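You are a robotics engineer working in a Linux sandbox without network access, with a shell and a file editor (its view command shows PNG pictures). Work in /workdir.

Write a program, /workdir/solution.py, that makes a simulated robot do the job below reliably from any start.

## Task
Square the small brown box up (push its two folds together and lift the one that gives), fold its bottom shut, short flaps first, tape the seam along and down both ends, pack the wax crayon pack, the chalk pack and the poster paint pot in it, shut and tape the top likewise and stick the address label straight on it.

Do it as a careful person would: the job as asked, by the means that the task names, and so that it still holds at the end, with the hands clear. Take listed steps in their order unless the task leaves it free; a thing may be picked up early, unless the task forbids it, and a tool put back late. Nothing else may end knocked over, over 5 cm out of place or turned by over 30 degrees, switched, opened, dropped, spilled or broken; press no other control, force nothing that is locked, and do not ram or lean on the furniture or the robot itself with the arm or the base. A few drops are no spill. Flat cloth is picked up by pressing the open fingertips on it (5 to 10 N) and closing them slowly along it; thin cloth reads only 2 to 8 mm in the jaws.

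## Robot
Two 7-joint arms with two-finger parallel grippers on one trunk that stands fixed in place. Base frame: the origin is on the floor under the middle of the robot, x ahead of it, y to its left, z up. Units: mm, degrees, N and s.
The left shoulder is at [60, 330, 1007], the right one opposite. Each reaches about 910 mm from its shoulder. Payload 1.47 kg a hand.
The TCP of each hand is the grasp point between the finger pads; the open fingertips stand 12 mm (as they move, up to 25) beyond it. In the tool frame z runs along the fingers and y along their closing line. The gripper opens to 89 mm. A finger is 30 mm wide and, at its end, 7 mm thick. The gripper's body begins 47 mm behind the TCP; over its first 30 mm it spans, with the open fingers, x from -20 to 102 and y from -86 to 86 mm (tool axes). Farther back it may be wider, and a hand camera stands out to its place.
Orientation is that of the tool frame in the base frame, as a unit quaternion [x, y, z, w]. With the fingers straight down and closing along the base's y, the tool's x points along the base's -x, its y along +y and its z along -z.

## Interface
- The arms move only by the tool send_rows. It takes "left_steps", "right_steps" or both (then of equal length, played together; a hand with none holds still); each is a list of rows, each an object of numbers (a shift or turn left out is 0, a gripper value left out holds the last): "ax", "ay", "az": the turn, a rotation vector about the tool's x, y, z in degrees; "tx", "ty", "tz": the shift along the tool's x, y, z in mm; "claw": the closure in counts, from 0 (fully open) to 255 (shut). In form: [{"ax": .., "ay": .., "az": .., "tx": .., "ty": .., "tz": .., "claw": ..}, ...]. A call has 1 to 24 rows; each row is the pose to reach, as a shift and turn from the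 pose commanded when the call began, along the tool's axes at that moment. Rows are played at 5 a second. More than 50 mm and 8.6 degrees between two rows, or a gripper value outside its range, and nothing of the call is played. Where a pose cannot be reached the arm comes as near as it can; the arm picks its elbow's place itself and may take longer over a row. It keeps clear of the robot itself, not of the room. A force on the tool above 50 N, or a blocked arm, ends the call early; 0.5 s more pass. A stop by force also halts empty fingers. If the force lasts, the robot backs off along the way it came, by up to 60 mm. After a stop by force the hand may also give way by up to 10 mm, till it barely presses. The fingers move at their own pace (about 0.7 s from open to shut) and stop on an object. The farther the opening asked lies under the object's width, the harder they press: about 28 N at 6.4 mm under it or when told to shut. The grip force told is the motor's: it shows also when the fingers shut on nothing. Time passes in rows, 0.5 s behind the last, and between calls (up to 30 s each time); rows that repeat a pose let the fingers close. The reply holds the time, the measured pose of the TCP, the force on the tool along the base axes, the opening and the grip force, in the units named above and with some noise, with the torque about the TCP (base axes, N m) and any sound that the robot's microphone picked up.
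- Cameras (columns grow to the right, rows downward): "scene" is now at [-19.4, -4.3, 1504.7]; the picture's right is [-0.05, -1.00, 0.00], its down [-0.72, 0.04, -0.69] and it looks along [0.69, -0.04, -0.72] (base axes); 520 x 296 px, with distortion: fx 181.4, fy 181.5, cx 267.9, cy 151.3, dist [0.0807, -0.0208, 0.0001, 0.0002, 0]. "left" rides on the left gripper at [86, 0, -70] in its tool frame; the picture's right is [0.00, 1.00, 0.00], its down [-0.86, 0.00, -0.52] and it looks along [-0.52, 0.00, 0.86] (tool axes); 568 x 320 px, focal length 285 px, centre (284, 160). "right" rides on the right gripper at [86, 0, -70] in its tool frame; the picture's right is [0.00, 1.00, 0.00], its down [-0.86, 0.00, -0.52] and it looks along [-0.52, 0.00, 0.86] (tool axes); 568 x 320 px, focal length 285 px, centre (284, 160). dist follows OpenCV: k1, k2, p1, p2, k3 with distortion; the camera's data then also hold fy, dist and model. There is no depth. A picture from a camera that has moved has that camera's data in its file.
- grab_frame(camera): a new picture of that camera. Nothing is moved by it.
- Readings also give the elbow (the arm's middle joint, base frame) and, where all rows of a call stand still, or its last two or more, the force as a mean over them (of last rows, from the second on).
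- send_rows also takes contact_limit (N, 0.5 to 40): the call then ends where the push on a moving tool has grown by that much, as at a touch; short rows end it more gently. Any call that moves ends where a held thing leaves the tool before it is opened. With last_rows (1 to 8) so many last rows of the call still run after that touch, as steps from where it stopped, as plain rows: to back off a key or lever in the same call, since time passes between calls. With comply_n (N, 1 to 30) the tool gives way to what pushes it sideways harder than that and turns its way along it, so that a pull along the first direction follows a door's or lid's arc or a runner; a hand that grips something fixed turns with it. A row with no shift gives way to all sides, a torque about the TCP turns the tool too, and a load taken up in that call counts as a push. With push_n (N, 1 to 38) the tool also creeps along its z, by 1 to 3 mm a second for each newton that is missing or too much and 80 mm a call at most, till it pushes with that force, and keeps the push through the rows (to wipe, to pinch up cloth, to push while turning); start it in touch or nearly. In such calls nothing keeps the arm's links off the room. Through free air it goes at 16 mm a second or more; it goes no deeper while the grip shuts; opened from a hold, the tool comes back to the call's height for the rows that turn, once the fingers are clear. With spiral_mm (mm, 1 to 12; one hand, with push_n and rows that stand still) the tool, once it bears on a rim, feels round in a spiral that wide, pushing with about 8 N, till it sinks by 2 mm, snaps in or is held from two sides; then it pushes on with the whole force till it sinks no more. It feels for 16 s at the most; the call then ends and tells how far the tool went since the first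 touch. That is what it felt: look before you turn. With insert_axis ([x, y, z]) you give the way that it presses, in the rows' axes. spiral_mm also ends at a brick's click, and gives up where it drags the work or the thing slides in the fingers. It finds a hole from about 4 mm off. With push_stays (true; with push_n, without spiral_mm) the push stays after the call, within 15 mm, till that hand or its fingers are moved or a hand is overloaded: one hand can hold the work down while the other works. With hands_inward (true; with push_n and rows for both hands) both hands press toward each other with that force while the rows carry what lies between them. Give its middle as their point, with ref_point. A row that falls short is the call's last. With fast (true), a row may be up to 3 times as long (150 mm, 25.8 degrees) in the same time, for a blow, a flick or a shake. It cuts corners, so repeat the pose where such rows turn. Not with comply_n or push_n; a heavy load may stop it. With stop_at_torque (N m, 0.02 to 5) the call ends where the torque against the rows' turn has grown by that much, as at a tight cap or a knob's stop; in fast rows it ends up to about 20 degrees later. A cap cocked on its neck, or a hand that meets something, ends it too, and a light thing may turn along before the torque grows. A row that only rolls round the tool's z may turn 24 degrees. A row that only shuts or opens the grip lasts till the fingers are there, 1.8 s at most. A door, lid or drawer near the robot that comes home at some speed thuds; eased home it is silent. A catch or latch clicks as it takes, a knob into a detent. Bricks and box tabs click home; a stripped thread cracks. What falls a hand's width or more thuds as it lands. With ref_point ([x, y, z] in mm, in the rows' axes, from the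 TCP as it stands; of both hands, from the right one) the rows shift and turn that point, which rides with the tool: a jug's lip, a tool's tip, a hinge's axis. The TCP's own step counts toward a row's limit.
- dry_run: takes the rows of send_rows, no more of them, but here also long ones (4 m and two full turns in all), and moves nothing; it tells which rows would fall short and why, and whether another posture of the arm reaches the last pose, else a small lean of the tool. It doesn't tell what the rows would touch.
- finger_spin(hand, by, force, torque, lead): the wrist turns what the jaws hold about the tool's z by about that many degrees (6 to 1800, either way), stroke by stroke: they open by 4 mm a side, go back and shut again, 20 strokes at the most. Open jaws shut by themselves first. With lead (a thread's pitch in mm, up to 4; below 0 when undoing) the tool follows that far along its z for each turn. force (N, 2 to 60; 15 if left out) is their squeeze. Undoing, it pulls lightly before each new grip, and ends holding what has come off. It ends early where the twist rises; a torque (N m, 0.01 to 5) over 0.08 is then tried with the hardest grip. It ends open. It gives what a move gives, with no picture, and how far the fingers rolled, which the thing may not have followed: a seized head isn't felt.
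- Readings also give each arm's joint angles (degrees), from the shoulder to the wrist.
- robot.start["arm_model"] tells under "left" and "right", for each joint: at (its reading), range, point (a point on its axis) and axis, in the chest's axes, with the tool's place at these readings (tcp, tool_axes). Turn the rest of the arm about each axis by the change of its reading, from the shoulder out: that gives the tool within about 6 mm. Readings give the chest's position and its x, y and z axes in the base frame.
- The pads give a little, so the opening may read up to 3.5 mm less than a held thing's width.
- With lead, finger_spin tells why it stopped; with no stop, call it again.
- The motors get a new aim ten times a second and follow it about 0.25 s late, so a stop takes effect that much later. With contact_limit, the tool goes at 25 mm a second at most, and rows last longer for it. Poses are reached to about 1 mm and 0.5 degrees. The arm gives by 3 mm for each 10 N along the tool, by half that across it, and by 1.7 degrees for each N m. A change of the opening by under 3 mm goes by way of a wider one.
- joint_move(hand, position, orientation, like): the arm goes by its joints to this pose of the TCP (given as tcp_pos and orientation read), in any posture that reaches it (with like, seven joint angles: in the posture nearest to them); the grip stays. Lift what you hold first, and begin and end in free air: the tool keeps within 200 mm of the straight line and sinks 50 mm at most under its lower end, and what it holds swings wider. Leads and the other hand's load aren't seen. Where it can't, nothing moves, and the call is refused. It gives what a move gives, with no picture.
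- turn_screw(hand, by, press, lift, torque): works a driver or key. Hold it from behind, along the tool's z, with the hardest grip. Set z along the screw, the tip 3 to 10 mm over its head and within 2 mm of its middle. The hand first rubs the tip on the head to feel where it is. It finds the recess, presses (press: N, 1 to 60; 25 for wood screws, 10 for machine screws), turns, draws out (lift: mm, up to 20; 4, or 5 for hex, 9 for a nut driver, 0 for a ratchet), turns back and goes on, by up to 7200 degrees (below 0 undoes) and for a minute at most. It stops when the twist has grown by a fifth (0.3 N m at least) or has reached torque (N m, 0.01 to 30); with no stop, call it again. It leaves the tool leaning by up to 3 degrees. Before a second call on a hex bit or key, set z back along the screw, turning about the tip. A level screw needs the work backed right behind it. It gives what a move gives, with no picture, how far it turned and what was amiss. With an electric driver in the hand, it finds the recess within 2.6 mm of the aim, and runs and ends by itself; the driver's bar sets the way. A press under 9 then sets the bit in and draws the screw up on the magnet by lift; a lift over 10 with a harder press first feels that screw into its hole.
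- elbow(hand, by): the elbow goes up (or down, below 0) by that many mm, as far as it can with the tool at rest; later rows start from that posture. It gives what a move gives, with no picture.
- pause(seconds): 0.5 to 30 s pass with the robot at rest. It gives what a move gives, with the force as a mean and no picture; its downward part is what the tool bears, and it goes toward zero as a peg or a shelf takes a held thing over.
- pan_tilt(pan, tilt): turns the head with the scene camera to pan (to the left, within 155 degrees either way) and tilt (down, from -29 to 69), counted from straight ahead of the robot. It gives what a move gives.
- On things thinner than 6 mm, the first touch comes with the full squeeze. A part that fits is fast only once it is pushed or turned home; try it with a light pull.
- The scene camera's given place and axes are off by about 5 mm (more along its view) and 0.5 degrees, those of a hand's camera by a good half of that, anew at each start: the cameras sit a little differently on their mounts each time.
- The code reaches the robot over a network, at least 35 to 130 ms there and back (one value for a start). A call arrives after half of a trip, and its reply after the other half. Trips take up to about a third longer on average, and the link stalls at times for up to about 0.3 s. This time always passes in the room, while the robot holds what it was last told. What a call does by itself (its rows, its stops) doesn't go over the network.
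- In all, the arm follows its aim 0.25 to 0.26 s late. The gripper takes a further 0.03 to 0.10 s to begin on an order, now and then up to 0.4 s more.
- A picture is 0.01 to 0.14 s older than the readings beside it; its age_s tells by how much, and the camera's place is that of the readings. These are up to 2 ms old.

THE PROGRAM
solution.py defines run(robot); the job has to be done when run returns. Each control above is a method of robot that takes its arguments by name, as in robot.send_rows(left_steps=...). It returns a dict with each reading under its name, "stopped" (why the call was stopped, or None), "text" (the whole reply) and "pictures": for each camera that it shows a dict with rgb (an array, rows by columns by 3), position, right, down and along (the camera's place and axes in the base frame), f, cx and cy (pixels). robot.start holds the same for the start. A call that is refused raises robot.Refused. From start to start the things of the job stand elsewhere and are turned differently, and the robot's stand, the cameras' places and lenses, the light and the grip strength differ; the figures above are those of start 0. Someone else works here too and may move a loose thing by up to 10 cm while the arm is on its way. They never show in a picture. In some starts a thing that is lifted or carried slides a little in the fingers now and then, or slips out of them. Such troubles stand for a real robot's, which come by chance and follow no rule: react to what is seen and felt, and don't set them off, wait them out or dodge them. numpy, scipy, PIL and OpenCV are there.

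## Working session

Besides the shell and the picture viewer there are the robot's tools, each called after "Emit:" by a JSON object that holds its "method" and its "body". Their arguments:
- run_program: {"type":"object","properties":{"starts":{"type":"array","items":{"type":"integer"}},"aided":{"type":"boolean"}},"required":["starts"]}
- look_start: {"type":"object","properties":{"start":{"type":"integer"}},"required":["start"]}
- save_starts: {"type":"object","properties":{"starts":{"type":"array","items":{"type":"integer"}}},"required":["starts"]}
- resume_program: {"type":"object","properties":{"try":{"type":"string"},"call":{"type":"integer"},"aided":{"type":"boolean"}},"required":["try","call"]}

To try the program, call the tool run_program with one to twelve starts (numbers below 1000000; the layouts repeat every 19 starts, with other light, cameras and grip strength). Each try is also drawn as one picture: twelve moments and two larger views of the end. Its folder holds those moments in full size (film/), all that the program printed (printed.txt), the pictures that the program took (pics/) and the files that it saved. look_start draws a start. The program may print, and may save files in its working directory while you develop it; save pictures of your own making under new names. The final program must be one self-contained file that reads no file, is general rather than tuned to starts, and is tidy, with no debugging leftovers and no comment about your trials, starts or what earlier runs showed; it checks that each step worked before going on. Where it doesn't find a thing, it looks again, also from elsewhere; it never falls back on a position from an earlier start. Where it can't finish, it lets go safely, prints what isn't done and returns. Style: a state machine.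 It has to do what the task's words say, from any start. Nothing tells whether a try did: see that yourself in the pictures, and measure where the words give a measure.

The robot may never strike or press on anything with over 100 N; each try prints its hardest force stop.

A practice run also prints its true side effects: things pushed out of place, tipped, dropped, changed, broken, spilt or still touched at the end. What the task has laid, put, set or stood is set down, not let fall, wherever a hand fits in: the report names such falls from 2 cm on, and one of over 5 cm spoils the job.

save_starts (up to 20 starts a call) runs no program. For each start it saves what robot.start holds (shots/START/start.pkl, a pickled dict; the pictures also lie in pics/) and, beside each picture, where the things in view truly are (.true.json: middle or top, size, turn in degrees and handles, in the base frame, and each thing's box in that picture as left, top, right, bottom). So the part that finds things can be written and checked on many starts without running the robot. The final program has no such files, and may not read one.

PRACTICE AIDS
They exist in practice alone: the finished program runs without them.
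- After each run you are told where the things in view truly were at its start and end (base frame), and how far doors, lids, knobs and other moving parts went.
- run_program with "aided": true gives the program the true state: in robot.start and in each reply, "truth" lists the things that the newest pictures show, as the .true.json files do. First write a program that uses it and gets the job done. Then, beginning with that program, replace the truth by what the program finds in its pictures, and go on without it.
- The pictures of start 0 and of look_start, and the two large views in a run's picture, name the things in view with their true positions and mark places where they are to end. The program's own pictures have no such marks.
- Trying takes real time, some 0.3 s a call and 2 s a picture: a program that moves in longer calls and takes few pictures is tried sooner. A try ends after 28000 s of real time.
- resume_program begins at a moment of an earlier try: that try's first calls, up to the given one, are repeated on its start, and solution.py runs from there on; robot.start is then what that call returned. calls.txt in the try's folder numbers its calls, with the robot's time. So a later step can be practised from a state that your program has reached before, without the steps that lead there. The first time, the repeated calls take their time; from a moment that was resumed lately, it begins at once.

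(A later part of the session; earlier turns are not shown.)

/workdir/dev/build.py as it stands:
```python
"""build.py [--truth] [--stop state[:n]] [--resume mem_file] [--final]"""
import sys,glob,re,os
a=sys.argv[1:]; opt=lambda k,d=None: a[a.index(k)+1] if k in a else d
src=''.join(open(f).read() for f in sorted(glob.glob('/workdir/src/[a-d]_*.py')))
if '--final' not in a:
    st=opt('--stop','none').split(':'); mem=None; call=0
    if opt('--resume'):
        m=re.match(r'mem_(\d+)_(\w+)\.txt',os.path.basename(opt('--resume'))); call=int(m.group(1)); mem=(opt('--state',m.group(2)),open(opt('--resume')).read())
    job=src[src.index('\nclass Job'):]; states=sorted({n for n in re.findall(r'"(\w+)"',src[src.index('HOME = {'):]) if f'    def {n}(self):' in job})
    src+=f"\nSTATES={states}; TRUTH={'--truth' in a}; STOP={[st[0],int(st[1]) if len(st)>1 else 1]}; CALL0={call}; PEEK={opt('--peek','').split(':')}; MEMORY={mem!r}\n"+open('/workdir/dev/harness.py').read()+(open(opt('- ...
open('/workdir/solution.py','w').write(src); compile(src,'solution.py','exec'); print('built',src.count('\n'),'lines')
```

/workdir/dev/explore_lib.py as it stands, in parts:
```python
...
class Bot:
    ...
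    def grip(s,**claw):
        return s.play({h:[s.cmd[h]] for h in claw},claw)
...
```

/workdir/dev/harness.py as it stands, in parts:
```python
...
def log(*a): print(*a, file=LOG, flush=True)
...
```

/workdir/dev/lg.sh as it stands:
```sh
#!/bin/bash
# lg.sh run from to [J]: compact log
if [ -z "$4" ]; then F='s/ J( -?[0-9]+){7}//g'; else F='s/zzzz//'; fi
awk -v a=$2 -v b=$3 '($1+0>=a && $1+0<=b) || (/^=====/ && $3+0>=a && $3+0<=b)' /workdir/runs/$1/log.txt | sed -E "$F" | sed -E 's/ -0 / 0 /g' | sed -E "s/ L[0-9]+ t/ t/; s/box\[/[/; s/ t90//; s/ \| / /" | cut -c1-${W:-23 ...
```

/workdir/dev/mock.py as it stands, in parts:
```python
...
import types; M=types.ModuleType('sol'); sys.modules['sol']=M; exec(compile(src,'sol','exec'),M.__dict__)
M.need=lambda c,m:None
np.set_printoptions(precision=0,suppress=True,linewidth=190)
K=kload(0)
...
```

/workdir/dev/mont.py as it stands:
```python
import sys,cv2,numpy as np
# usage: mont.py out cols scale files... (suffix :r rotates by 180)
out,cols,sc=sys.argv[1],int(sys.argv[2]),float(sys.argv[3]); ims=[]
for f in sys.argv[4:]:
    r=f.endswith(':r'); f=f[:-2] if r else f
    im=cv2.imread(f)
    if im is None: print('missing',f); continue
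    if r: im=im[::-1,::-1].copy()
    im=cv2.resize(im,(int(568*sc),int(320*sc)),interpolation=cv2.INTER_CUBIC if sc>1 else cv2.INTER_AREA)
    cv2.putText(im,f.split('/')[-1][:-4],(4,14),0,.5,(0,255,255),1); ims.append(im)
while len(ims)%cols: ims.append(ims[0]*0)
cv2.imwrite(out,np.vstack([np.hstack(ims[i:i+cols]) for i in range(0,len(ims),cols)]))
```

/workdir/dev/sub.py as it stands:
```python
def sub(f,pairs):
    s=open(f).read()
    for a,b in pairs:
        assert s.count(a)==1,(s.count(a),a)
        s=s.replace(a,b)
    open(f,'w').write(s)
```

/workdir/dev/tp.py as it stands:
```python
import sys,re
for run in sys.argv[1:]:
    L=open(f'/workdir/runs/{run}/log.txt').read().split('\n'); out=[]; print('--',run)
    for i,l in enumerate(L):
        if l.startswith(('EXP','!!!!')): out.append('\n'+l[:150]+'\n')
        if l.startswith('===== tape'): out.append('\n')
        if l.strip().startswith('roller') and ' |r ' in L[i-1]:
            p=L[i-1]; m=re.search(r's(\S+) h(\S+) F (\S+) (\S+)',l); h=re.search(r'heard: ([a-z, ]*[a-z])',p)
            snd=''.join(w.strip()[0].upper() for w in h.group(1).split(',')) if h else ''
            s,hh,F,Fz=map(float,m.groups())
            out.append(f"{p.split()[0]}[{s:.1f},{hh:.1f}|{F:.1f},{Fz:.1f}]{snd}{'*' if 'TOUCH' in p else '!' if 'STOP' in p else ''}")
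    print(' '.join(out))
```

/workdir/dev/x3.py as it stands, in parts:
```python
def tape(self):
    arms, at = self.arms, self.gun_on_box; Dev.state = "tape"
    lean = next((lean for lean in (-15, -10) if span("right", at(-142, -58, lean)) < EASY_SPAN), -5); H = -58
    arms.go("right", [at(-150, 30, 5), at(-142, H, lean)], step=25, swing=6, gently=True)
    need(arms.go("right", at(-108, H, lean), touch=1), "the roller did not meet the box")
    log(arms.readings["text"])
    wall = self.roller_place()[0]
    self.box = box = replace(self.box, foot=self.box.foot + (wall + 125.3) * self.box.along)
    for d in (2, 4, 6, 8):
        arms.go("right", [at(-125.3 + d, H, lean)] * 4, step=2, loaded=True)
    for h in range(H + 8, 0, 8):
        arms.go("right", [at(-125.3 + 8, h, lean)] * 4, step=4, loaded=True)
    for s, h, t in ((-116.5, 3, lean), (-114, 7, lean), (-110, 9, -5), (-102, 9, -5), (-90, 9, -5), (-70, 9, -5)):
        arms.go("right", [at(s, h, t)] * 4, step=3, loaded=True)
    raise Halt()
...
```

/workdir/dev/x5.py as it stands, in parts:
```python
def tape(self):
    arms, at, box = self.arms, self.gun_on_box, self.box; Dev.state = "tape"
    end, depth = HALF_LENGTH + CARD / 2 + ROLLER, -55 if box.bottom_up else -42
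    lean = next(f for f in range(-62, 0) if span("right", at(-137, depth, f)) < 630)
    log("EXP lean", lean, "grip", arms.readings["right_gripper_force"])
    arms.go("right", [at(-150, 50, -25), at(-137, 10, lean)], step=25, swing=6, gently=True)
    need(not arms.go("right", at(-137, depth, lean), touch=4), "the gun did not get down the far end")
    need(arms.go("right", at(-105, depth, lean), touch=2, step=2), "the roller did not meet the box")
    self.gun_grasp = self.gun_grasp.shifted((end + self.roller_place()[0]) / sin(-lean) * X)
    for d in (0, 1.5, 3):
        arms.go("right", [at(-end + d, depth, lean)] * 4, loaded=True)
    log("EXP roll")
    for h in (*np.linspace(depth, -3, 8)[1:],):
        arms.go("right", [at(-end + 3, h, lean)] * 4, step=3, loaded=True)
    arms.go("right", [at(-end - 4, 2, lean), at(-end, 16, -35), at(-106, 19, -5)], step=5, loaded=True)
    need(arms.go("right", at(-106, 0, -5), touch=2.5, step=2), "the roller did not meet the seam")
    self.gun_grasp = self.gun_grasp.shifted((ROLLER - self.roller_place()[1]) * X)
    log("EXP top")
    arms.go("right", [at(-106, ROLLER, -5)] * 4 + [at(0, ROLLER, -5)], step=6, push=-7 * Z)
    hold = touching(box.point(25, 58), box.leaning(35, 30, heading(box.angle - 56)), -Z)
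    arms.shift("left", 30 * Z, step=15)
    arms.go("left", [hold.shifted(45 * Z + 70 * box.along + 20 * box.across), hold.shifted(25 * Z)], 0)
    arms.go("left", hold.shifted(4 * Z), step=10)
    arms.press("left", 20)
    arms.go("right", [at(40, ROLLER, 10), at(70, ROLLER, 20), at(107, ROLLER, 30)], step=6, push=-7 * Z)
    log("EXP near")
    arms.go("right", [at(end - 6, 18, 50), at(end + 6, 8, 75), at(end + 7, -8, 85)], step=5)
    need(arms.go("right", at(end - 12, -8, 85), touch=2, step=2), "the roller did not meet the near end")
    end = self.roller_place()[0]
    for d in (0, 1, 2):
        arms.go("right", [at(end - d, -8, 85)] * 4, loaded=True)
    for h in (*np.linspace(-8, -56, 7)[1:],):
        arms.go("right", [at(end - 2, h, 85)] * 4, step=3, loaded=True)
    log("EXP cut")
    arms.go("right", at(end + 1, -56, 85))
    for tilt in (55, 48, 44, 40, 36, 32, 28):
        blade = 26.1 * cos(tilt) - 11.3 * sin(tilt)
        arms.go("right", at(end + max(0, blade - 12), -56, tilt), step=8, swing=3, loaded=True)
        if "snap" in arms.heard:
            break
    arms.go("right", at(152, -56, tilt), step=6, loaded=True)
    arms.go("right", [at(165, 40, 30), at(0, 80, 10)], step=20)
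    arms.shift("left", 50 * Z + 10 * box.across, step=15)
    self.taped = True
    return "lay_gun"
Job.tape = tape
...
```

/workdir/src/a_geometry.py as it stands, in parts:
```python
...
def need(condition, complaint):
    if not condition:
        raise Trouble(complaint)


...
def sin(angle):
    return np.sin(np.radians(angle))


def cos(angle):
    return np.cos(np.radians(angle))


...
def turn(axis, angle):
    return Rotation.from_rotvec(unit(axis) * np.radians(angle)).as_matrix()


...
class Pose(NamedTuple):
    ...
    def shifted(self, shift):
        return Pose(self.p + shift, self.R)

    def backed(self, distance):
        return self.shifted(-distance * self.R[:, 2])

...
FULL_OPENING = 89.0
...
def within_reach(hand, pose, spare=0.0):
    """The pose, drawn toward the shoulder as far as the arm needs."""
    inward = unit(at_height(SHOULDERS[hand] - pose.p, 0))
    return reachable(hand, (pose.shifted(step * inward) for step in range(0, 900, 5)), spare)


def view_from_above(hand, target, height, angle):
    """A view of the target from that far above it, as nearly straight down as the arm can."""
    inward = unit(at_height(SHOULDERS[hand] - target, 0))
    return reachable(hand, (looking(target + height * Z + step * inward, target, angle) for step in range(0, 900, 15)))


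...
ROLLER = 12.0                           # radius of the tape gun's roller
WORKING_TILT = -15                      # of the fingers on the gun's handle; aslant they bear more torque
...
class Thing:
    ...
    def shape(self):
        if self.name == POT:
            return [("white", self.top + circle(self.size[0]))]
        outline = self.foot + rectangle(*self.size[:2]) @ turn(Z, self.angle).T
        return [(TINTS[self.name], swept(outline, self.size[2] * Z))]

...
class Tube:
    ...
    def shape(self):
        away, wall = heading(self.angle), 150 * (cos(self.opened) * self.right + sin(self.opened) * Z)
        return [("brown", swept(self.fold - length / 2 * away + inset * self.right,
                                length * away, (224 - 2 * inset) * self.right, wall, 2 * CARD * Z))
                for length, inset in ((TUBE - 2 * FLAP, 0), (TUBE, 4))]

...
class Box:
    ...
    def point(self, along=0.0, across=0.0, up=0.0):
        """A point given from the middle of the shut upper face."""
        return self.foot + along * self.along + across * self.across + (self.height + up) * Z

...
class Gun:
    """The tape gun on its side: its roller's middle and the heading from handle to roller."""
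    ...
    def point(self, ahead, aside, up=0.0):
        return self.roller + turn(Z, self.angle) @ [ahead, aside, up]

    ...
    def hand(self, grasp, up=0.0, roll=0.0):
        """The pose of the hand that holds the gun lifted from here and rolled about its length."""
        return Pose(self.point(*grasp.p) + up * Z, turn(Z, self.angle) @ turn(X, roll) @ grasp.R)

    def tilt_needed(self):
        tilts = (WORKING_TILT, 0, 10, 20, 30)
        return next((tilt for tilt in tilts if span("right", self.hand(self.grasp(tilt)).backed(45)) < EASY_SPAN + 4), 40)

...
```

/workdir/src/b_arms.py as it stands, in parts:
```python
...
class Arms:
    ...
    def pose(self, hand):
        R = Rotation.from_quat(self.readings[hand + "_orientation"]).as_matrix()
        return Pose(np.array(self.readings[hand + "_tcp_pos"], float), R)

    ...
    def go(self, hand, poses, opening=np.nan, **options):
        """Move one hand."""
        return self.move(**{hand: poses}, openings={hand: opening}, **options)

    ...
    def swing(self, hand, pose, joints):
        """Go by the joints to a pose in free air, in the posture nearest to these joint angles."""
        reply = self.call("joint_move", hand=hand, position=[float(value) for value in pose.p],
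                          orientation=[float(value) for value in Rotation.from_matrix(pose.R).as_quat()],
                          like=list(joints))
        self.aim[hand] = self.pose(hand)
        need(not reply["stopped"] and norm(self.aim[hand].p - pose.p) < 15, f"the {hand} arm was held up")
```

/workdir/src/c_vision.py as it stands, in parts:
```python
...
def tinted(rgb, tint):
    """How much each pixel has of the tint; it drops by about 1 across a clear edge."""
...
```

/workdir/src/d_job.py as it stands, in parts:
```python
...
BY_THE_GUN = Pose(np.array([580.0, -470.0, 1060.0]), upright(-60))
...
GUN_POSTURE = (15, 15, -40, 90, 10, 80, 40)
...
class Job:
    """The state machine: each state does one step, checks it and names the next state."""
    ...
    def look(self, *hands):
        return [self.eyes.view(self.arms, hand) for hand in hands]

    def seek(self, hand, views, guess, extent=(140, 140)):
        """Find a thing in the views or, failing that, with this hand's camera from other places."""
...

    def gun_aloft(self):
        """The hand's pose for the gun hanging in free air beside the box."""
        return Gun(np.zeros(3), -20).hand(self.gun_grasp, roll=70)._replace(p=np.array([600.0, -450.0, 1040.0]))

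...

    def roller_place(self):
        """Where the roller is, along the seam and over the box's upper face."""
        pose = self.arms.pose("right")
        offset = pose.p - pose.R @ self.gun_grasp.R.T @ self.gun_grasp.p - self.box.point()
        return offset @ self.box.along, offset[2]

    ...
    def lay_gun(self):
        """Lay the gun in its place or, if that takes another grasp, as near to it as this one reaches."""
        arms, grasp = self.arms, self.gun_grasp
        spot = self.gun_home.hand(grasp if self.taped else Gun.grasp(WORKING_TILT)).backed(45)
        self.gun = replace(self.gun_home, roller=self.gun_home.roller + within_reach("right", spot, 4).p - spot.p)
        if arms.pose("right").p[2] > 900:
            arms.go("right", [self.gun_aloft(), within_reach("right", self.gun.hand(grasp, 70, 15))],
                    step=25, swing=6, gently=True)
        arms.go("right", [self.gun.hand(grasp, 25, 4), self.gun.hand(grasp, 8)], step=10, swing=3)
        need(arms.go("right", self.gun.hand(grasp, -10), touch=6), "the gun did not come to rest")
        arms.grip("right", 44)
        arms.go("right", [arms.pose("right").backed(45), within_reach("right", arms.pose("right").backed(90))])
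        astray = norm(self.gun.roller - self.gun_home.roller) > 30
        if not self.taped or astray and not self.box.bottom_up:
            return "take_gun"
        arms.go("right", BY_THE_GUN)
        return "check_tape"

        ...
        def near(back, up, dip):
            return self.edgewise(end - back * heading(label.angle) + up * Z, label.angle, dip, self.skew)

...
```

```bash
cd /workdir; dev/py dev/tp.py 061_start26; dev/lg.sh 061_start26 113 142 | cut -c1-110; ls runs/061_start26/*.png; cp runs/061_start26/film.png m.png
```

```text
-- 061_start26

 
EXP lean -38 grip 21.1
 140[-174.7,15.0|-0.1,-3.8] 141[-137.5,9.4|-0.1,-4.6] 142[-136.9,-54.0|-0.3,-4.4] 143[-112.7,-55.0|-2.1,-3.5]* 144[-126.0,-55.0|-2.0,-3.1] 145[-125.3,-54.4|-2.2,-4.5] 146[-122.6,-54.5|-0.1,-3.9] 
EXP roll
 147[-123.1,-47.1|1.1,-4.0] 148[-123.4,-39.8|-1.6,-3.8] 149[-123.0,-32.6|-0.7,-4.0] 150[-122.9,-25.0|0.2,-4.3] 151[-123.4,-17.9|-0.9,-3.6] 152[-122.9,-10.1|-0.9,-3.2] 153[-122.8,-2.6|-0.1,-3.7] 154[-108.0,15.5|-0.3,-4.4] 155[-106.0,20.3|-0.9,-4.9] 156[-106.4,2.8|0.9,-4.1]* 
EXP top
 157[-4.7,-26.8|-2.4,1.8] 163[35.3,-24.4|-17.6,10.0] 164[90.3,-27.2|-4.7,2.5] 
EXP near
 165[128.8,9.0|-0.6,0.2] 166[140.3,-10.2|-0.4,1.8] 167[118.1,-9.4|-0.3,0.4]* 168[117.5,-7.9|1.2,0.1] 169[117.4,-7.6|2.3,-1.3] 170[117.0,-7.8|2.2,0.7] 171[116.1,-12.9|2.2,2.0] 172[115.4,-20.5|2.6,2.7] 173[113.8,-28.2|-0.4,2.7] 174[114.4,-36.3|1.1,1.5] 175[113.5,-43.2|0.0,2.7] 176[113.3,-51.4|1.0,2.7] 
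EXP cut
 177[117.8,-55.4|-0.3,3.1] 178[115.6,-56.3|1.5,5.0] 179[117.2,-53.7|8.6,9.7] 180[119.4,-52.6|10.0,12.4] 181[118.2,-51.4|11.1,14.4] 182[118.5,-49.8|11.6,17.8] 183[119.6,-48.3|12.9,18.8] 184[121.7,-47.6|15.8,22.6] 185[139.0,-49.2|-1.9,10.4] 186[6.4,58.3|0.3,1.3]
===== take_gun 113
114 t272 |r 579 -470 1060 F 0 1 0 w89 |(l F -2 1 20) [610 -291 858] y-32
115 t272 |r 580 -470 1061 F 1 0 -1 w89 |(l F -2 1 20) [610 -291 858] y-32
116 t277 |r 716 -560 973 F 0 0 0 w89 |(l F -2 2 20) [610 -291 858] y-32
117 LOOK v117_take_gun_r [610 -291 858] y-32 rw=92
117 SEE tape gun sup 0.96 743 -540 759 a19.8  err -0.1 -0.5 -0.2 cpu 0.0
118 t279 |r 704 -558 871 F 0 -1 0 w89 |(l F -3 2 20) [610 -291 858] y-32 rw=92
119 LOOK v119_take_gun_r [610 -291 858] y-32
119 SEE tape gun sup 0.96 742 -540 759 a19.9  err -0.4 -0.2 -0.1 cpu 0.0
120 t280 |r 710 -560 805 F 1 -1 0 w44 |(l F -1 2 20) [610 -291 858] y-32
121 t282 |r 708 -560 759 F 0 0 0 w44 |(l F -2 2 20) [610 -291 858] y-32
122 t284 |r 709 -560 760 F -1 1 0 w22 |(l F -2 1 20) [610 -291 858] y-32
123 t285 |r 707 -560 784 F 0 0 -4 w22 |(l F -2 2 20) [610 -291 858] y-32
===== lay_gun 123
124 t288 |r 660 -544 769 F 0 -1 -1 w22 |(l F -2 2 20) [610 -291 858] y-32
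125 t289 |r 658 -544 761 F -1 -1 -2 w22 |(l F -1 2 20) [610 -291 858] y-32 TOUCH
126 t291 |r 658 -544 760 F 0 0 0 w44 |(l F -2 1 19) [610 -291 858] y-32
127 t292 |r 657 -543 851 F 0 2 -1 w44 |(l F -2 1 20) [610 -291 858] y-32
===== take_gun 127
128 t295 |r 580 -470 1060 F -1 0 0 w89 |(l F -2 0 19) [610 -291 858] y-32
129 t296 |r 580 -470 1060 F 1 0 0 w89 |(l F -1 1 19) [610 -291 858] y-32
130 t300 |r 669 -543 975 F 0 0 0 w89 |(l F -1 0 20) [610 -291 858] y-32
131 LOOK v131_take_gun_r [610 -291 858] y-32
131 SEE tape gun sup 0.96 693 -524 759 a20.3  err -0.7 0.3 0.3 cpu 0.0
132 t303 |r 660 -530 869 F 0 0 0 w89 |(l F -1 1 20) [610 -291 858] y-32
133 LOOK v133_take_gun_r [610 -291 858] y-32
133 SEE tape gun sup 0.88 693 -524 759 a20.2  err -0.7 0.0 0.2 cpu 0.0
134 t304 |r 664 -541 808 F 1 0 2 w45 |(l F -2 2 21) [610 -291 858] y-32
135 t306 |r 653 -545 762 F -1 0 -1 w44 |(l F -1 1 20) [610 -291 858] y-32
136 t308 |r 652 -545 763 F 0 -1 3 w22 |(l F -1 2 18) [610 -291 858] y-32
137 t309 |r 654 -546 788 F 1 1 -4 w22 |(l F -1 1 20) [610 -291 858] y-32
138 t311 |r 619 -534 833 F 1 0 -2 w22 |(l F -2 2 21) [610 -291 858] y-32
139 t315 |r 600 -452 1040 F 0 -0 -4 w22 |(l F -2 2 20) [610 -291 858] y-32
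===== tape 139
140 t321 |r 825 -379 1105 F 0 0 -4 w22 |(l F -1 2 20) [610 -291 858] y-32
141 t324 |r 879 -377 1047 F 0 0 -5 w22 |(l F -2 1 19) [610 -291 858] y-32
142 t327 |r 880 -376 983 F 0 0 -4 w22 |(l F -1 1 20) [610 -291 858] y-32
runs/061_start26/film.png
runs/061_start26/v117_take_gun_r.png
runs/061_start26/v119_take_gun_r.png
runs/061_start26/v131_take_gun_r.png
runs/061_start26/v133_take_gun_r.png
runs/061_start26/v196_check_tape_l.png
runs/061_start26/v197_check_tape_r.png
runs/061_start26/v199_check_tape_r.png
```

View /workdir/runs/061_start26/film.png

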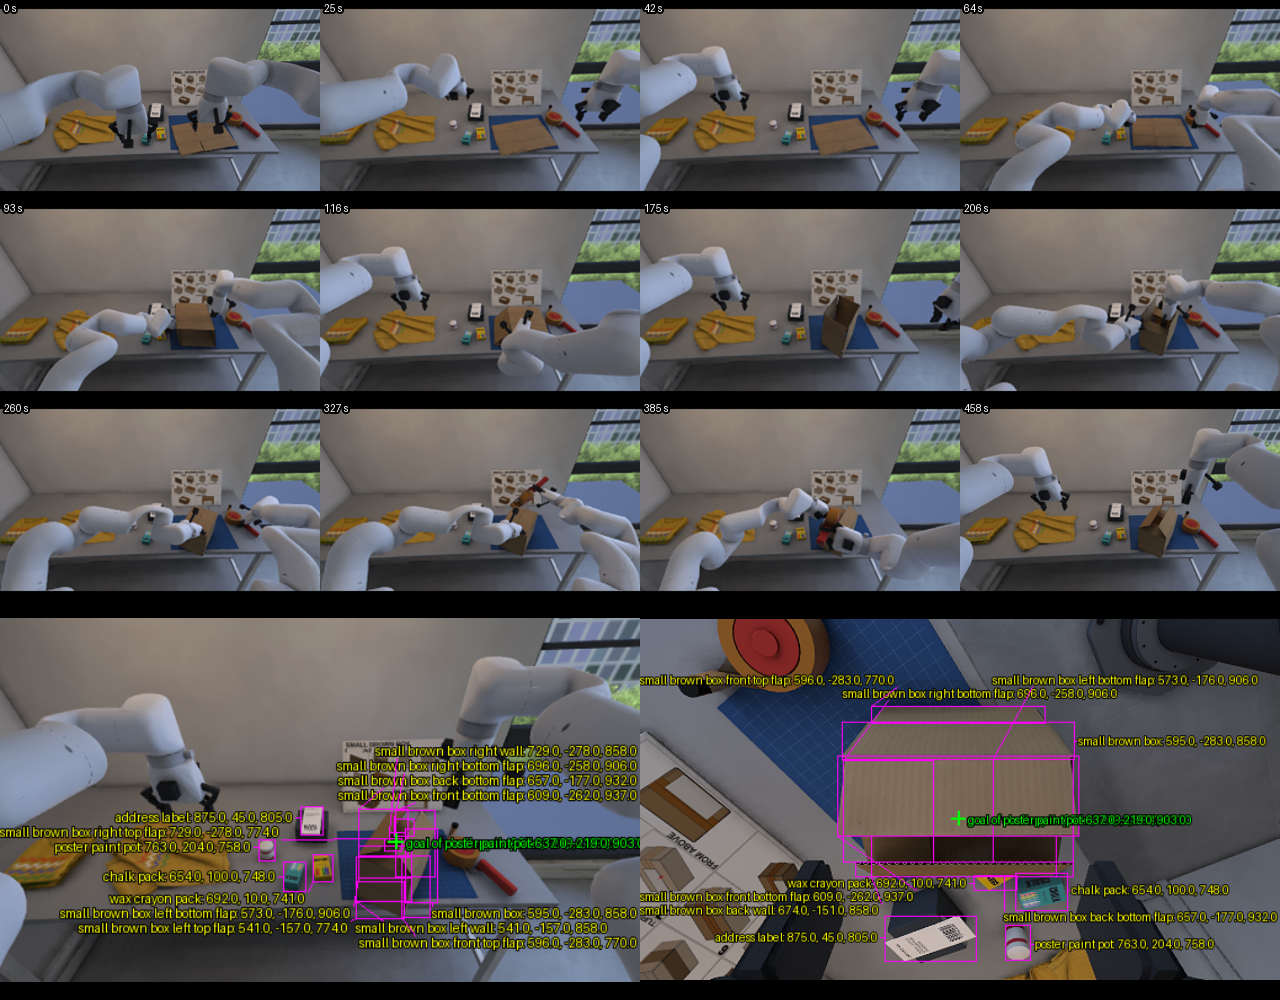

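```bash
cd /workdir; ls runs/061_start26/film; dev/py - <<'E'
import cv2,glob,numpy as np
f=sorted(glob.glob('/workdir/runs/061_start26/film/*'))
im=[cv2.imread(x) for x in f[9:11]]; print(im[0].shape)
h,w=im[0].shape[:2]
im=[cv2.resize(x[int(.25*h):int(.85*h),int(.45*w):int(.9*w)],(800,600),interpolation=cv2.INTER_CUBIC) for x in im]
cv2.imwrite('/workdir/m.png',np.hstack(im))
E
dev/lg.sh 061_start26 143 158 | cut -c1-110 | awk 'NR%3==1';  dev/lg.sh 061_start26 187 194 | cut -c1-110
```

```text
00_0s.png
01_25s.png
02_42s.png
03_64s.png
04_93s.png
05_116s.png
06_175s.png
07_206s.png
08_260s.png
09_327s.png
10_385s.png
11_458s.png
(400, 640, 3)
143 t331 |r 860 -364 981 F 2 -1 -4 w22 |(l F -1 2 19) [610 -292 858] y-32 TOUCH
146 t335 |r 856 -363 966 F 0 0 -4 w22 |(l F -1 2 20) [610 -292 858] y-32
149 t340 |r 856 -363 988 F 1 0 -4 w22 |(l F -1 2 20) [610 -292 858] y-32
152 t346 |r 856 -363 1011 F 1 0 -3 w22 |(l F -2 1 20) [610 -292 858] y-32
155 t354 |r 774 -311 1093 F 0 -1 -5 w22 |(l F 0 1 20) [610 -292 858] y-32
158 t364 |l 566 -171 950 F 1 -1 3 w50 |(r F 0 1 3) [609 -292 858] y-33 bb=74 fb=77 STOP stopped in row 2 (left
187 t424 |l 660 -138 961 F 1 1 0 w0 |(r F -1 0 3) [611 -288 858] y-33 bt=4 fb=45
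===== lay_gun 187
188 t430 |r 601 -451 1040 F 0 0 -4 w22 [595 -283 858] y-33 bb=53 fb=42
189 t434 |r 627 -524 836 F -2 1 0 w22 [595 -283 858] y-33 bb=53 fb=42
190 t437 |r 652 -531 769 F 1 1 -2 w22 [595 -283 858] y-33 bb=53 fb=42
191 t438 |r 655 -531 758 F -1 1 0 w22 [595 -283 858] y-33 bb=53 fb=42 TOUCH
192 t439 |r 654 -531 758 F 0 1 1 w44 [595 -283 858] y-33 bb=53 fb=42
193 t441 |r 662 -518 845 F -1 0 0 w44 [595 -283 858] y-33 bb=53 fb=42
194 t444 |r 580 -469 1058 F 0 1 0 w44 [595 -283 858] y-33 bb=53 fb=42
===== check_tape 194
```

View /workdir/m.png

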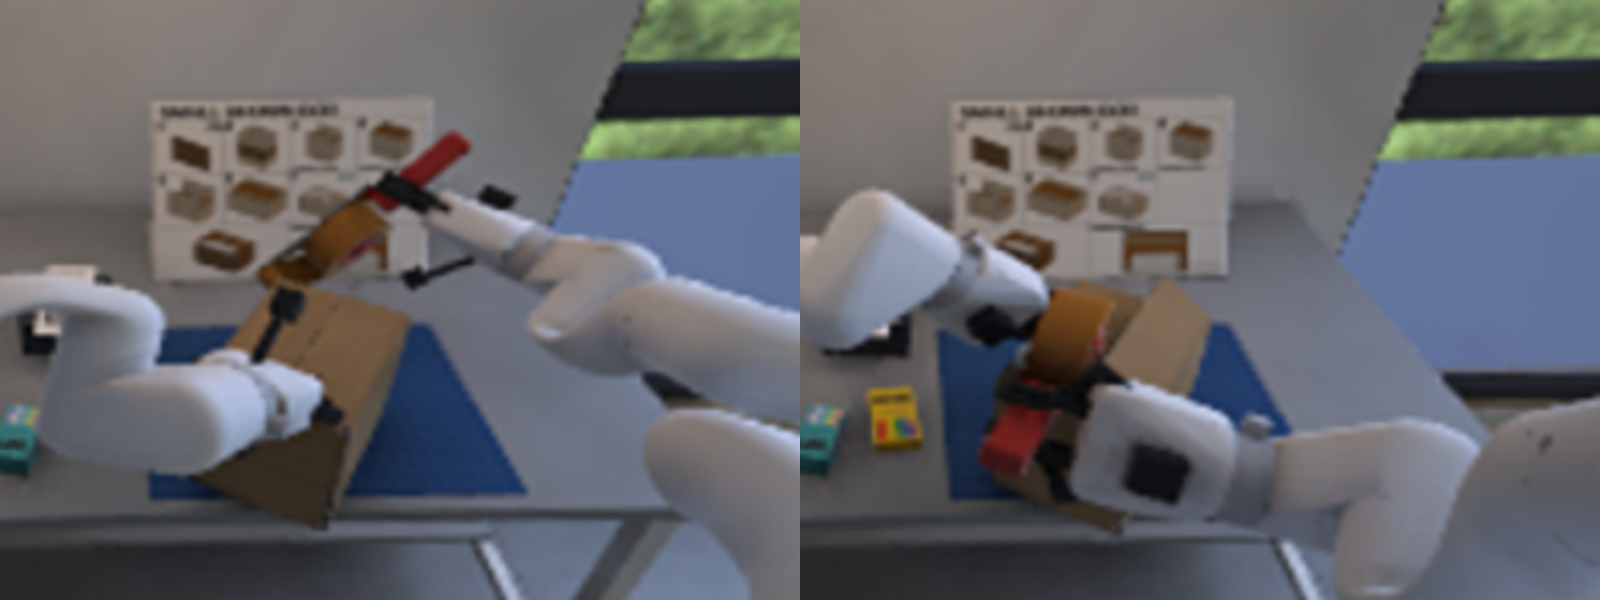

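```bash
cd /workdir; dev/py - <<'E'
import sys; sys.path.insert(0,'/workdir/dev')
from sub import sub
sub('src/a_geometry.py',[
("""        return Pose(self.point(*grasp.p) + up * Z, turn(Z, self.angle) @ turn(X, roll) @ grasp.R)""",
"""        R = turn(Z, self.angle) @ turn(X, roll)
        return Pose(self.point(0, 0, up + 29 * (cos(roll) - 1) + ROLLER * sin(roll)) + R @ grasp.p, R @ grasp.R)"""),
])
s=open('src/d_job.py').read()
a=s.index("    def gun_aloft(self):"); b=s.index("    def roller_place(self):")
s=s[:a]+'''    def gun_raising(self):
        """The hand's way from the lying gun to the gun on edge in free air beside the box.

        Lifted flat, the gun would sag in the fingers; so it is set on edge right over the table.
        """
        gun, grasp = self.gun, self.gun_grasp
        edge = Gun(np.array([730, self.box.foot[1] - 350, gun.roller[2]]), -15)
        way = [Gun(gun.roller + share * (edge.roller - gun.roller), gun.angle + share * (edge.angle - gun.angle))
               .hand(grasp, 3, 55 * share) for share in np.linspace(0, 1, 7)]
        return [within_reach("right", pose) for pose in way] + [edge.hand(grasp, 40, 75), edge.hand(grasp, 250, 80)]

    def gun_seat(self):
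        """Where the hand's camera sees the red parts of the held gun."""
        return tinted(self.look("right")[0].rgb, "red") > 1.2

    def take_gun(self):
        """Take the tape gun by the front of its handle; if it lies too far off for that, draw it near."""
        arms = self.arms
        if arms.pose("right").p[2] > 900:
            arms.go("right", BY_THE_GUN, FULL_OPENING)
            arms.swing("right", BY_THE_GUN, GUN_POSTURE)
        arms.go("right", view_from_above("right", self.gun.point(-130, 30), 320, self.gun.angle), FULL_OPENING, gently=True)
        for final in (False, True):
            self.gun = self.seek("right", self.look("right"), self.gun)
            tilt = max(gun.tilt_needed() for gun in (self.gun, self.gun_home)[:1 + self.taped])
            self.gun_grasp = Gun.grasp(tilt)
            grasp = self.gun.hand(self.gun_grasp)
            if not final:
                arms.go("right", within_reach("right", grasp.backed(110)), gently=True)
        arms.go("right", grasp.backed(45), 44)
        need(not arms.go("right", grasp, touch=10), "the fingers came down on the gun")
        need(18 < arms.grip("right", 0) < 26, "the fingers missed the gun's handle")
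        arms.carrying.add("right")
        if self.taped or tilt != WORKING_TILT:
            return "lay_gun"
        seat = self.gun_seat()
        arms.go("right", self.gun_raising(), step=20, swing=4)
        log("EXP seat", (seat ^ self.gun_seat()).sum() / seat.sum())
        return "tape"

'''+s[b:]
open('src/d_job.py','w').write(s)
sub('src/d_job.py',[
("""            arms.go("right", [self.gun_aloft(), within_reach("right", self.gun.hand(grasp, 70, 15))],
                    step=25, swing=6, gently=True)
        arms.go("right", [self.gun.hand(grasp, 25, 4), self.gun.hand(grasp, 8)], step=10, swing=3)
        need(arms.go("right", self.gun.hand(grasp, -10), touch=6)""",
"""            arms.go("right", self.gun_raising()[::-1], step=20, swing=4)
        else:
            arms.go("right", [arms.pose("right").shifted(4 * Z), self.gun.hand(grasp, 4)], step=10, swing=3)
        need(arms.go("right", self.gun.hand(grasp, -14), touch=6)"""),
])
E
dev/py dev/mock.py 0 7 9 15 17 -k WORK_ANGLE=53. | grep -E "==|gun" | head -30;  dev/py dev/build.py --resume runs/057_start26/mem_113_take_gun.txt --extra dev/x5.py --stop turn_over && echo BUILT
```

```text
  File "sol", line 1146, in take_gun
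  File "sol", line 1124, in gun_seat
== 0 t 218 calls 91 pics 18 relays 0 guns 2 y -234.81730376948684
  File "sol", line 1146, in take_gun
  File "sol", line 1124, in gun_seat
== 7 t 229 calls 97 pics 20 relays 0 guns 2 y -237.86058147591564
  File "sol", line 1146, in take_gun
  File "sol", line 1124, in gun_seat
== 9 t 221 calls 91 pics 18 relays 0 guns 2 y -255.0
  File "sol", line 1146, in take_gun
  File "sol", line 1124, in gun_seat
== 15 t 219 calls 91 pics 18 relays 0 guns 2 y -190.0
  File "sol", line 1146, in take_gun
  File "sol", line 1124, in gun_seat
== 17 t 219 calls 91 pics 18 relays 0 guns 2 y -255.0
built 1633 lines
BUILT
```

```bash
cd /workdir; dev/py - <<'E'
import sys; sys.path.insert(0,'/workdir/dev')
from sub import sub
sub('dev/mock.py',[("M.need=lambda c,m:None\n","M.need=lambda c,m:None; M.log=lambda *a:None; M.Job.gun_seat=lambda s:np.ones(3,bool)\n")])
E
dev/py dev/mock.py 0 7 9 15 17 -k WORK_ANGLE=53. | grep -E "==|take_gun[12]|lay_gun1" | head -30
```

```text
== 0 t 897 calls 359 pics 43 relays 2 guns 3 y -234.81730376948684
== 7 t 971 calls 396 pics 50 relays 3 guns 5 y -237.86058147591564
== 9 t 908 calls 359 pics 44 relays 1 guns 4 y -255.0
== 15 t 923 calls 369 pics 44 relays 3 guns 3 y -190.0
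== 17 t 899 calls 359 pics 44 relays 1 guns 4 y -255.0
```

Emit:
{"method": "resume_program", "body": {"try": "057_start26", "call": 113, "aided": true}}

```text
start 26: the program ran to its end; ended at 446 s after 82 calls; force stops 0; side effects: none; picture: runs/062_start26/film.png
truly, at the start (base frame, mm): small brown box middle [664.0, -192.0, 734.0], turned -80.0 degrees; wax crayon pack middle [692.0, 10.0, 741.0], turned -84.0 degrees; small brown box inside top [620.0, -199.0, 810.0], turned -80.0 degrees; chalk pack middle [654.0, 100.0, 748.0], turned 76.0 degrees; poster paint pot middle [763.0, 204.0, 758.0], turned 111.0 degrees; address label middle [875.0, 45.0, 805.0], turned -94.0 degrees; small brown box left bottom flap middle [575.0, -172.0, 740.0], turned to 0.0 degrees (shut 90.0, open 0.0); small brown box front bottom flap middle [577.0, -207.0, 734.0], turned to 0.0 degrees (shut 90.0, open 0.0); small brown box left wall middle [658.0, -157.0, 740.0], turned to 2.0 degrees (shut 90.0, open 0.0); small brown box back bottom flap middle [603.0, -355.0, 743.0], turned to 0.0 degrees (shut 90.0, open 0.0)
truly, at the end (base frame, mm): small brown box middle [612.0, -289.0, 858.0], turned -32.0 degrees; wax crayon pack middle [692.0, 10.0, 741.0], turned -84.0 degrees; small brown box inside top [653.0, -224.0, 903.0], turned -32.0 degrees; chalk pack middle [654.0, 100.0, 748.0], turned 76.0 degrees; poster paint pot middle [763.0, 204.0, 758.0], turned 111.0 degrees; address label middle [875.0, 45.0, 805.0], turned -94.0 degrees; small brown box front bottom flap middle [632.0, -257.0, 909.0], turned to 90.0 degrees (shut 90.0, open 0.0); small brown box right bottom flap middle [713.0, -263.0, 905.0], turned to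 90.0 degrees (shut 90.0, open 0.0); small brown box left bottom flap middle [589.0, -183.0, 905.0], turned to 90.0 degrees (shut 90.0, open 0.0); small brown box back bottom flap middle [670.0, -189.0, 909.0], turned to 90.3 degrees (shut 90.0, open 0.0); small brown box left wall middle [557.0, -163.0, 858.0], turned to 91.4 degrees (shut 90.0, open 0.0); small brown box back wall middle [691.0, -157.0, 858.0], turned to 88.6 degrees (shut 90.0, open 0.0); small brown box front top flap middle [612.0, -289.0, 770.0], turned to 0.3 degrees (shut 90.0, open 0.0); small brown box left top flap middle [557.0, -163.0, 774.0], turned to -0.0 degrees (shut 90.0, open 0.0); small brown box back top flap middle [690.0, -157.0, 770.0], turned to 1.1 degrees (shut 90.0, open 0.0); red tape gun middle [683.0, -516.0, 759.0], turned 20.0 degrees
truly, parts that move: small brown box left bottom flap turns from 90 (shut) to 0 (open) degrees: 0 at the start, 0 to 90 on the way, 90 at the end; small brown box front bottom flap turns from 90 (shut) to 0 (open) degrees: 0 at the start, 0 to 90.3 on the way, 90 at the end; small brown box left wall turns from 90 (shut) to 0 (open) degrees: 2 at the start, 2 to 91.5 on the way, 91.4 at the end; small brown box back bottom flap turns from 90 (shut) to 0 (open) degrees: 0 at the start, 0 to 90.3 on the way, 90.3 at the end; small brown box back wall turns from 90 (shut) to 0 (open) degrees: 88.5 at the start, 88.5 to 88.6 on the way, 88.6 at the end; small brown box left top flap turns from 90 (shut) to 0 (open) degrees: -0 at the start, -0 to -0 on the way, -0 at the end; small brown box right bottom flap turns from 90 (shut) to 0 (open) degrees: 90 at the start, 89.9 to 90 on the way, 90 at the end; small brown box front top flap turns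 from 90 (shut) to 0 (open) degrees: 1.3 at the start, 0.3 to 1.7 on the way, 0.3 at the end
HALT turn_over 195
```

```bash
cd /workdir; dev/py dev/tp.py 062_start26; ls runs/062_start26/*.png | tr '\n' ' '; f=($(ls runs/062_start26/v*png)); dev/py dev/mont.py m.png 3 0.8 ${f[@]:4}
```

```text
-- 062_start26

EXP seat 0.2761807486894243
 
 
EXP lean -38 grip 21.1
 136[-169.2,19.9|0.9,-4.1] 137[-137.5,11.8|-0.1,-3.7] 138[-135.6,-54.2|-0.2,-3.7] 139[-127.1,-56.0|-0.5,-4.0]* 140[-125.1,-54.8|-1.2,-4.8] 141[-124.8,-55.6|-3.4,-3.6] 142[-124.4,-56.2|-3.4,-4.2] 
EXP roll
 143[-124.1,-48.6|-3.3,-3.9] 144[-124.1,-41.8|-2.9,-4.0] 145[-123.9,-33.4|-2.8,-3.4] 146[-123.9,-26.2|-3.5,-4.7] 147[-124.1,-19.0|-2.8,-3.3] 148[-123.7,-10.3|-3.4,-4.5] 149[-122.9,-2.7|-3.9,-3.0] 150[-109.1,13.9|0.1,-3.7] 151[-105.5,19.2|-0.1,-3.7] 152[-105.1,8.0|-1.3,-2.1]R* 
EXP top
 153[-0.6,10.8|-1.3,4.3]RRR 159[56.0,10.1|-1.3,6.7]RRR 160[100.0,9.9|-1.0,2.8]RR 
EXP near
 161[124.9,6.1|-0.2,-4.4] 162[137.4,-13.2|0.1,-4.5] 163[122.1,-9.6|0.0,-3.9]R* 164[122.2,-7.0|-0.7,-3.5] 165[122.1,-7.6|2.8,-3.5] 166[122.1,-7.6|3.1,-2.9] 167[121.9,-15.7|2.6,-4.4] 168[121.8,-24.1|3.7,-2.6]R 169[121.9,-31.7|3.0,-3.5] 170[121.9,-39.9|3.9,-4.7] 171[121.7,-47.1|4.4,-3.9] 172[121.9,-55.4|3.7,-3.1] 
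EXP cut
 173[121.8,-55.4|2.4,-4.3] 174[119.9,-56.8|1.2,-4.2] 175[120.2,-55.8|2.4,-3.1] 176[120.4,-56.5|2.5,-4.0] 177[122.4,-56.5|3.8,-2.8]S 178[149.6,-56.1|0.3,-4.1] 179[-1.2,80.0|1.0,-3.8]
runs/062_start26/film.png runs/062_start26/v115_take_gun_r.png runs/062_start26/v117_take_gun_r.png runs/062_start26/v126_take_gun_r.png runs/062_start26/v128_take_gun_r.png runs/062_start26/v132_take_gun_r.png runs/062_start26/v135_take_gun_r.png runs/062_start26/v189_check_tape_l.png runs/062_start26/v190_check_tape_r.png runs/062_start26/v192_check_tape_r.png 
```

View /workdir/m.png

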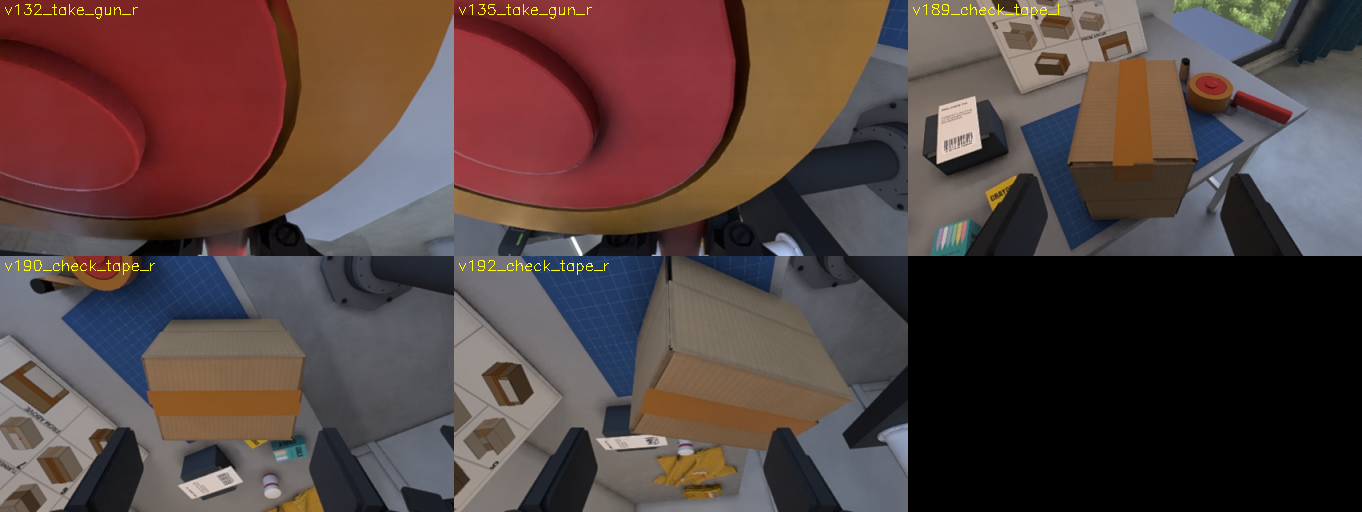

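```bash
cd /workdir; dev/py - <<'E'
import sys; sys.path.insert(0,'/workdir/dev')
from sub import sub
sub('dev/x5.py',[("""    for d in (0, 1.5, 3):
        arms.go("right", [at(-end + d, depth, lean)] * 4, loaded=True)""","""    for d in (2, 4, 6, 8):
        arms.go("right", [at(-end + d, depth, lean)] * 10, loaded=True)"""),
("[at(-end + 3, h, lean)] * 4","[at(-end + 8, h, lean)] * 8"),
("for d in (0, 1, 2):","for d in (2, 3.5, 5):"),("[at(end - d, -8, 85)] * 4","[at(end - d, -8, 85)] * 8"),("[at(end - 2, h, 85)] * 4","[at(end - 5, h, 85)] * 8"),
("""    self.taped = True
""","""    self.taped = True; self.look("right")
""")])
E
dev/py dev/build.py --resume runs/062_start26/mem_135_tape.txt --extra dev/x5.py --stop turn_over && echo BUILT
```

```text
built 1633 lines
BUILT
```

Emit:
{"method": "resume_program", "body": {"try": "062_start26", "call": 135, "aided": true}}

```text
start 26: the program ran to its end; ended at 462 s after 62 calls; force stops 0; side effects: none; picture: runs/063_start26/film.png
truly, at the start (base frame, mm): small brown box middle [664.0, -192.0, 734.0], turned -80.0 degrees; wax crayon pack middle [692.0, 10.0, 741.0], turned -84.0 degrees; small brown box inside top [620.0, -199.0, 810.0], turned -80.0 degrees; chalk pack middle [654.0, 100.0, 748.0], turned 76.0 degrees; poster paint pot middle [763.0, 204.0, 758.0], turned 111.0 degrees; address label middle [875.0, 45.0, 805.0], turned -94.0 degrees; small brown box left bottom flap middle [575.0, -172.0, 740.0], turned to 0.0 degrees (shut 90.0, open 0.0); small brown box front bottom flap middle [577.0, -207.0, 734.0], turned to 0.0 degrees (shut 90.0, open 0.0); small brown box left wall middle [658.0, -157.0, 740.0], turned to 2.0 degrees (shut 90.0, open 0.0); small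 brown box back bottom flap middle [603.0, -355.0, 743.0], turned to 0.0 degrees (shut 90.0, open 0.0)
truly, at the end (base frame, mm): small brown box middle [612.0, -288.0, 858.0], turned -32.0 degrees; wax crayon pack middle [692.0, 10.0, 741.0], turned -84.0 degrees; small brown box inside top [653.0, -224.0, 903.0], turned -32.0 degrees; chalk pack middle [654.0, 100.0, 748.0], turned 76.0 degrees; poster paint pot middle [763.0, 204.0, 758.0], turned 111.0 degrees; address label middle [875.0, 45.0, 805.0], turned -94.0 degrees; small brown box front bottom flap middle [633.0, -256.0, 909.0], turned to 90.2 degrees (shut 90.0, open 0.0); small brown box right bottom flap middle [713.0, -263.0, 905.0], turned to 90.0 degrees (shut 90.0, open 0.0); small brown box left bottom flap middle [590.0, -182.0, 905.0], turned to 90.0 degrees (shut 90.0, open 0.0); small brown box back bottom flap middle [670.0, -189.0, 909.0], turned to 90.3 degrees (shut 90.0, open 0.0); small brown box left wall middle [557.0, -163.0, 858.0], turned to 91.5 degrees (shut 90.0, open 0.0); small brown box right wall middle [746.0, -282.0, 858.0], turned to 91.5 degrees (shut 90.0, open 0.0); small brown box back wall middle [691.0, -156.0, 858.0], turned to 88.5 degrees (shut 90.0, open 0.0); small brown box front top flap middle [612.0, -288.0, 770.0], turned to 0.1 degrees (shut 90.0, open 0.0); small brown box left top flap middle [557.0, -163.0, 774.0], turned to -0.0 degrees (shut 90.0, open 0.0); small brown box back top flap middle [690.0, -157.0, 770.0], turned to 1.6 degrees (shut 90.0, open 0.0)
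truly, parts that move: small brown box left bottom flap turns from 90 (shut) to 0 (open) degrees: 0 at the start, 0 to 90 on the way, 90 at the end; small brown box front bottom flap turns from 90 (shut) to 0 (open) degrees: 0 at the start, 0 to 90.3 on the way, 90.2 at the end; small brown box left wall turns from 90 (shut) to 0 (open) degrees: 2 at the start, 2 to 91.5 on the way, 91.5 at the end; small brown box back bottom flap turns from 90 (shut) to 0 (open) degrees: 0 at the start, 0 to 90.3 on the way, 90.3 at the end; small brown box back wall turns from 90 (shut) to 0 (open) degrees: 88.5 at the start, 88.5 to 88.5 on the way, 88.5 at the end; small brown box left top flap turns from 90 (shut) to 0 (open) degrees: -0 at the start, -0 to -0 on the way, -0 at the end; small brown box right bottom flap turns from 90 (shut) to 0 (open) degrees: 90 at the start, 90 to 90 on the way, 90 at the end; small brown box front top flap turns from 90 (shut) to 0 (open) degrees: 1.3 at the start, 0.1 to 1.3 on the way, 0.1 at the end
HALT turn_over 197
```

```bash
cd /workdir; dev/py dev/tp.py 063_start26; f=($(ls runs/063_start26/v*png)); dev/py dev/mont.py m.png 2 0.8 ${f[@]}
```

```text
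-- 063_start26

 
EXP lean -38 grip 21.1
 136[-170.7,18.8|-0.5,-3.9] 137[-137.4,11.4|-0.1,-4.5] 138[-136.7,-55.3|-0.2,-3.0] 139[-126.3,-56.2|-1.2,-4.4]* 140[-125.0,-55.8|-2.9,-4.2] 141[-124.3,-55.5|-6.2,-2.8] 142[-123.3,-55.5|-6.9,-3.4] 143[-122.0,-56.3|-6.7,-3.5] 
EXP roll
 144[-120.6,-49.8|-4.3,-5.3] 145[-120.3,-41.0|-4.8,-4.1]R 146[-120.3,-34.1|-5.1,-4.7]R 147[-120.1,-26.6|-4.3,-4.9] 148[-120.4,-19.1|-4.0,-3.9] 149[-120.0,-11.4|-3.7,-5.3]R 150[-119.8,-4.2|-3.4,-2.7] 151[-109.1,14.0|-0.1,-3.7] 152[-105.0,21.3|-0.7,-4.8] 153[-104.7,9.4|-0.3,-1.4]R* 
EXP top
 154[-1.0,10.6|-2.1,4.6]RRR 160[57.2,9.9|-0.2,8.5]RRR 161[100.6,9.7|-0.1,3.3]RR 
EXP near
 162[125.5,6.3|0.8,-4.8] 163[136.6,-12.5|0.0,-4.1] 164[122.5,-8.7|0.7,-3.4]* 165[122.0,-9.4|2.4,-4.8] 166[121.9,-9.4|5.1,-3.5]R 167[121.5,-10.1|6.8,-4.0] 168[121.7,-18.3|4.8,-2.9] 169[121.3,-25.5|6.3,-3.5]R 170[121.6,-33.5|5.7,-3.7] 171[121.2,-41.1|4.8,-3.4]R 172[121.3,-49.7|7.1,-4.1] 173[121.2,-57.9|6.8,-3.9] 
EXP cut
 174[121.5,-55.3|3.1,-3.0] 175[119.6,-55.6|0.6,-4.0] 176[119.8,-55.7|2.3,-4.1] 177[119.9,-55.8|2.3,-4.4] 178[121.5,-55.3|5.1,-4.1]S 179[148.0,-54.8|0.9,-3.2] 180[-0.3,79.3|0.3,-4.7]
```

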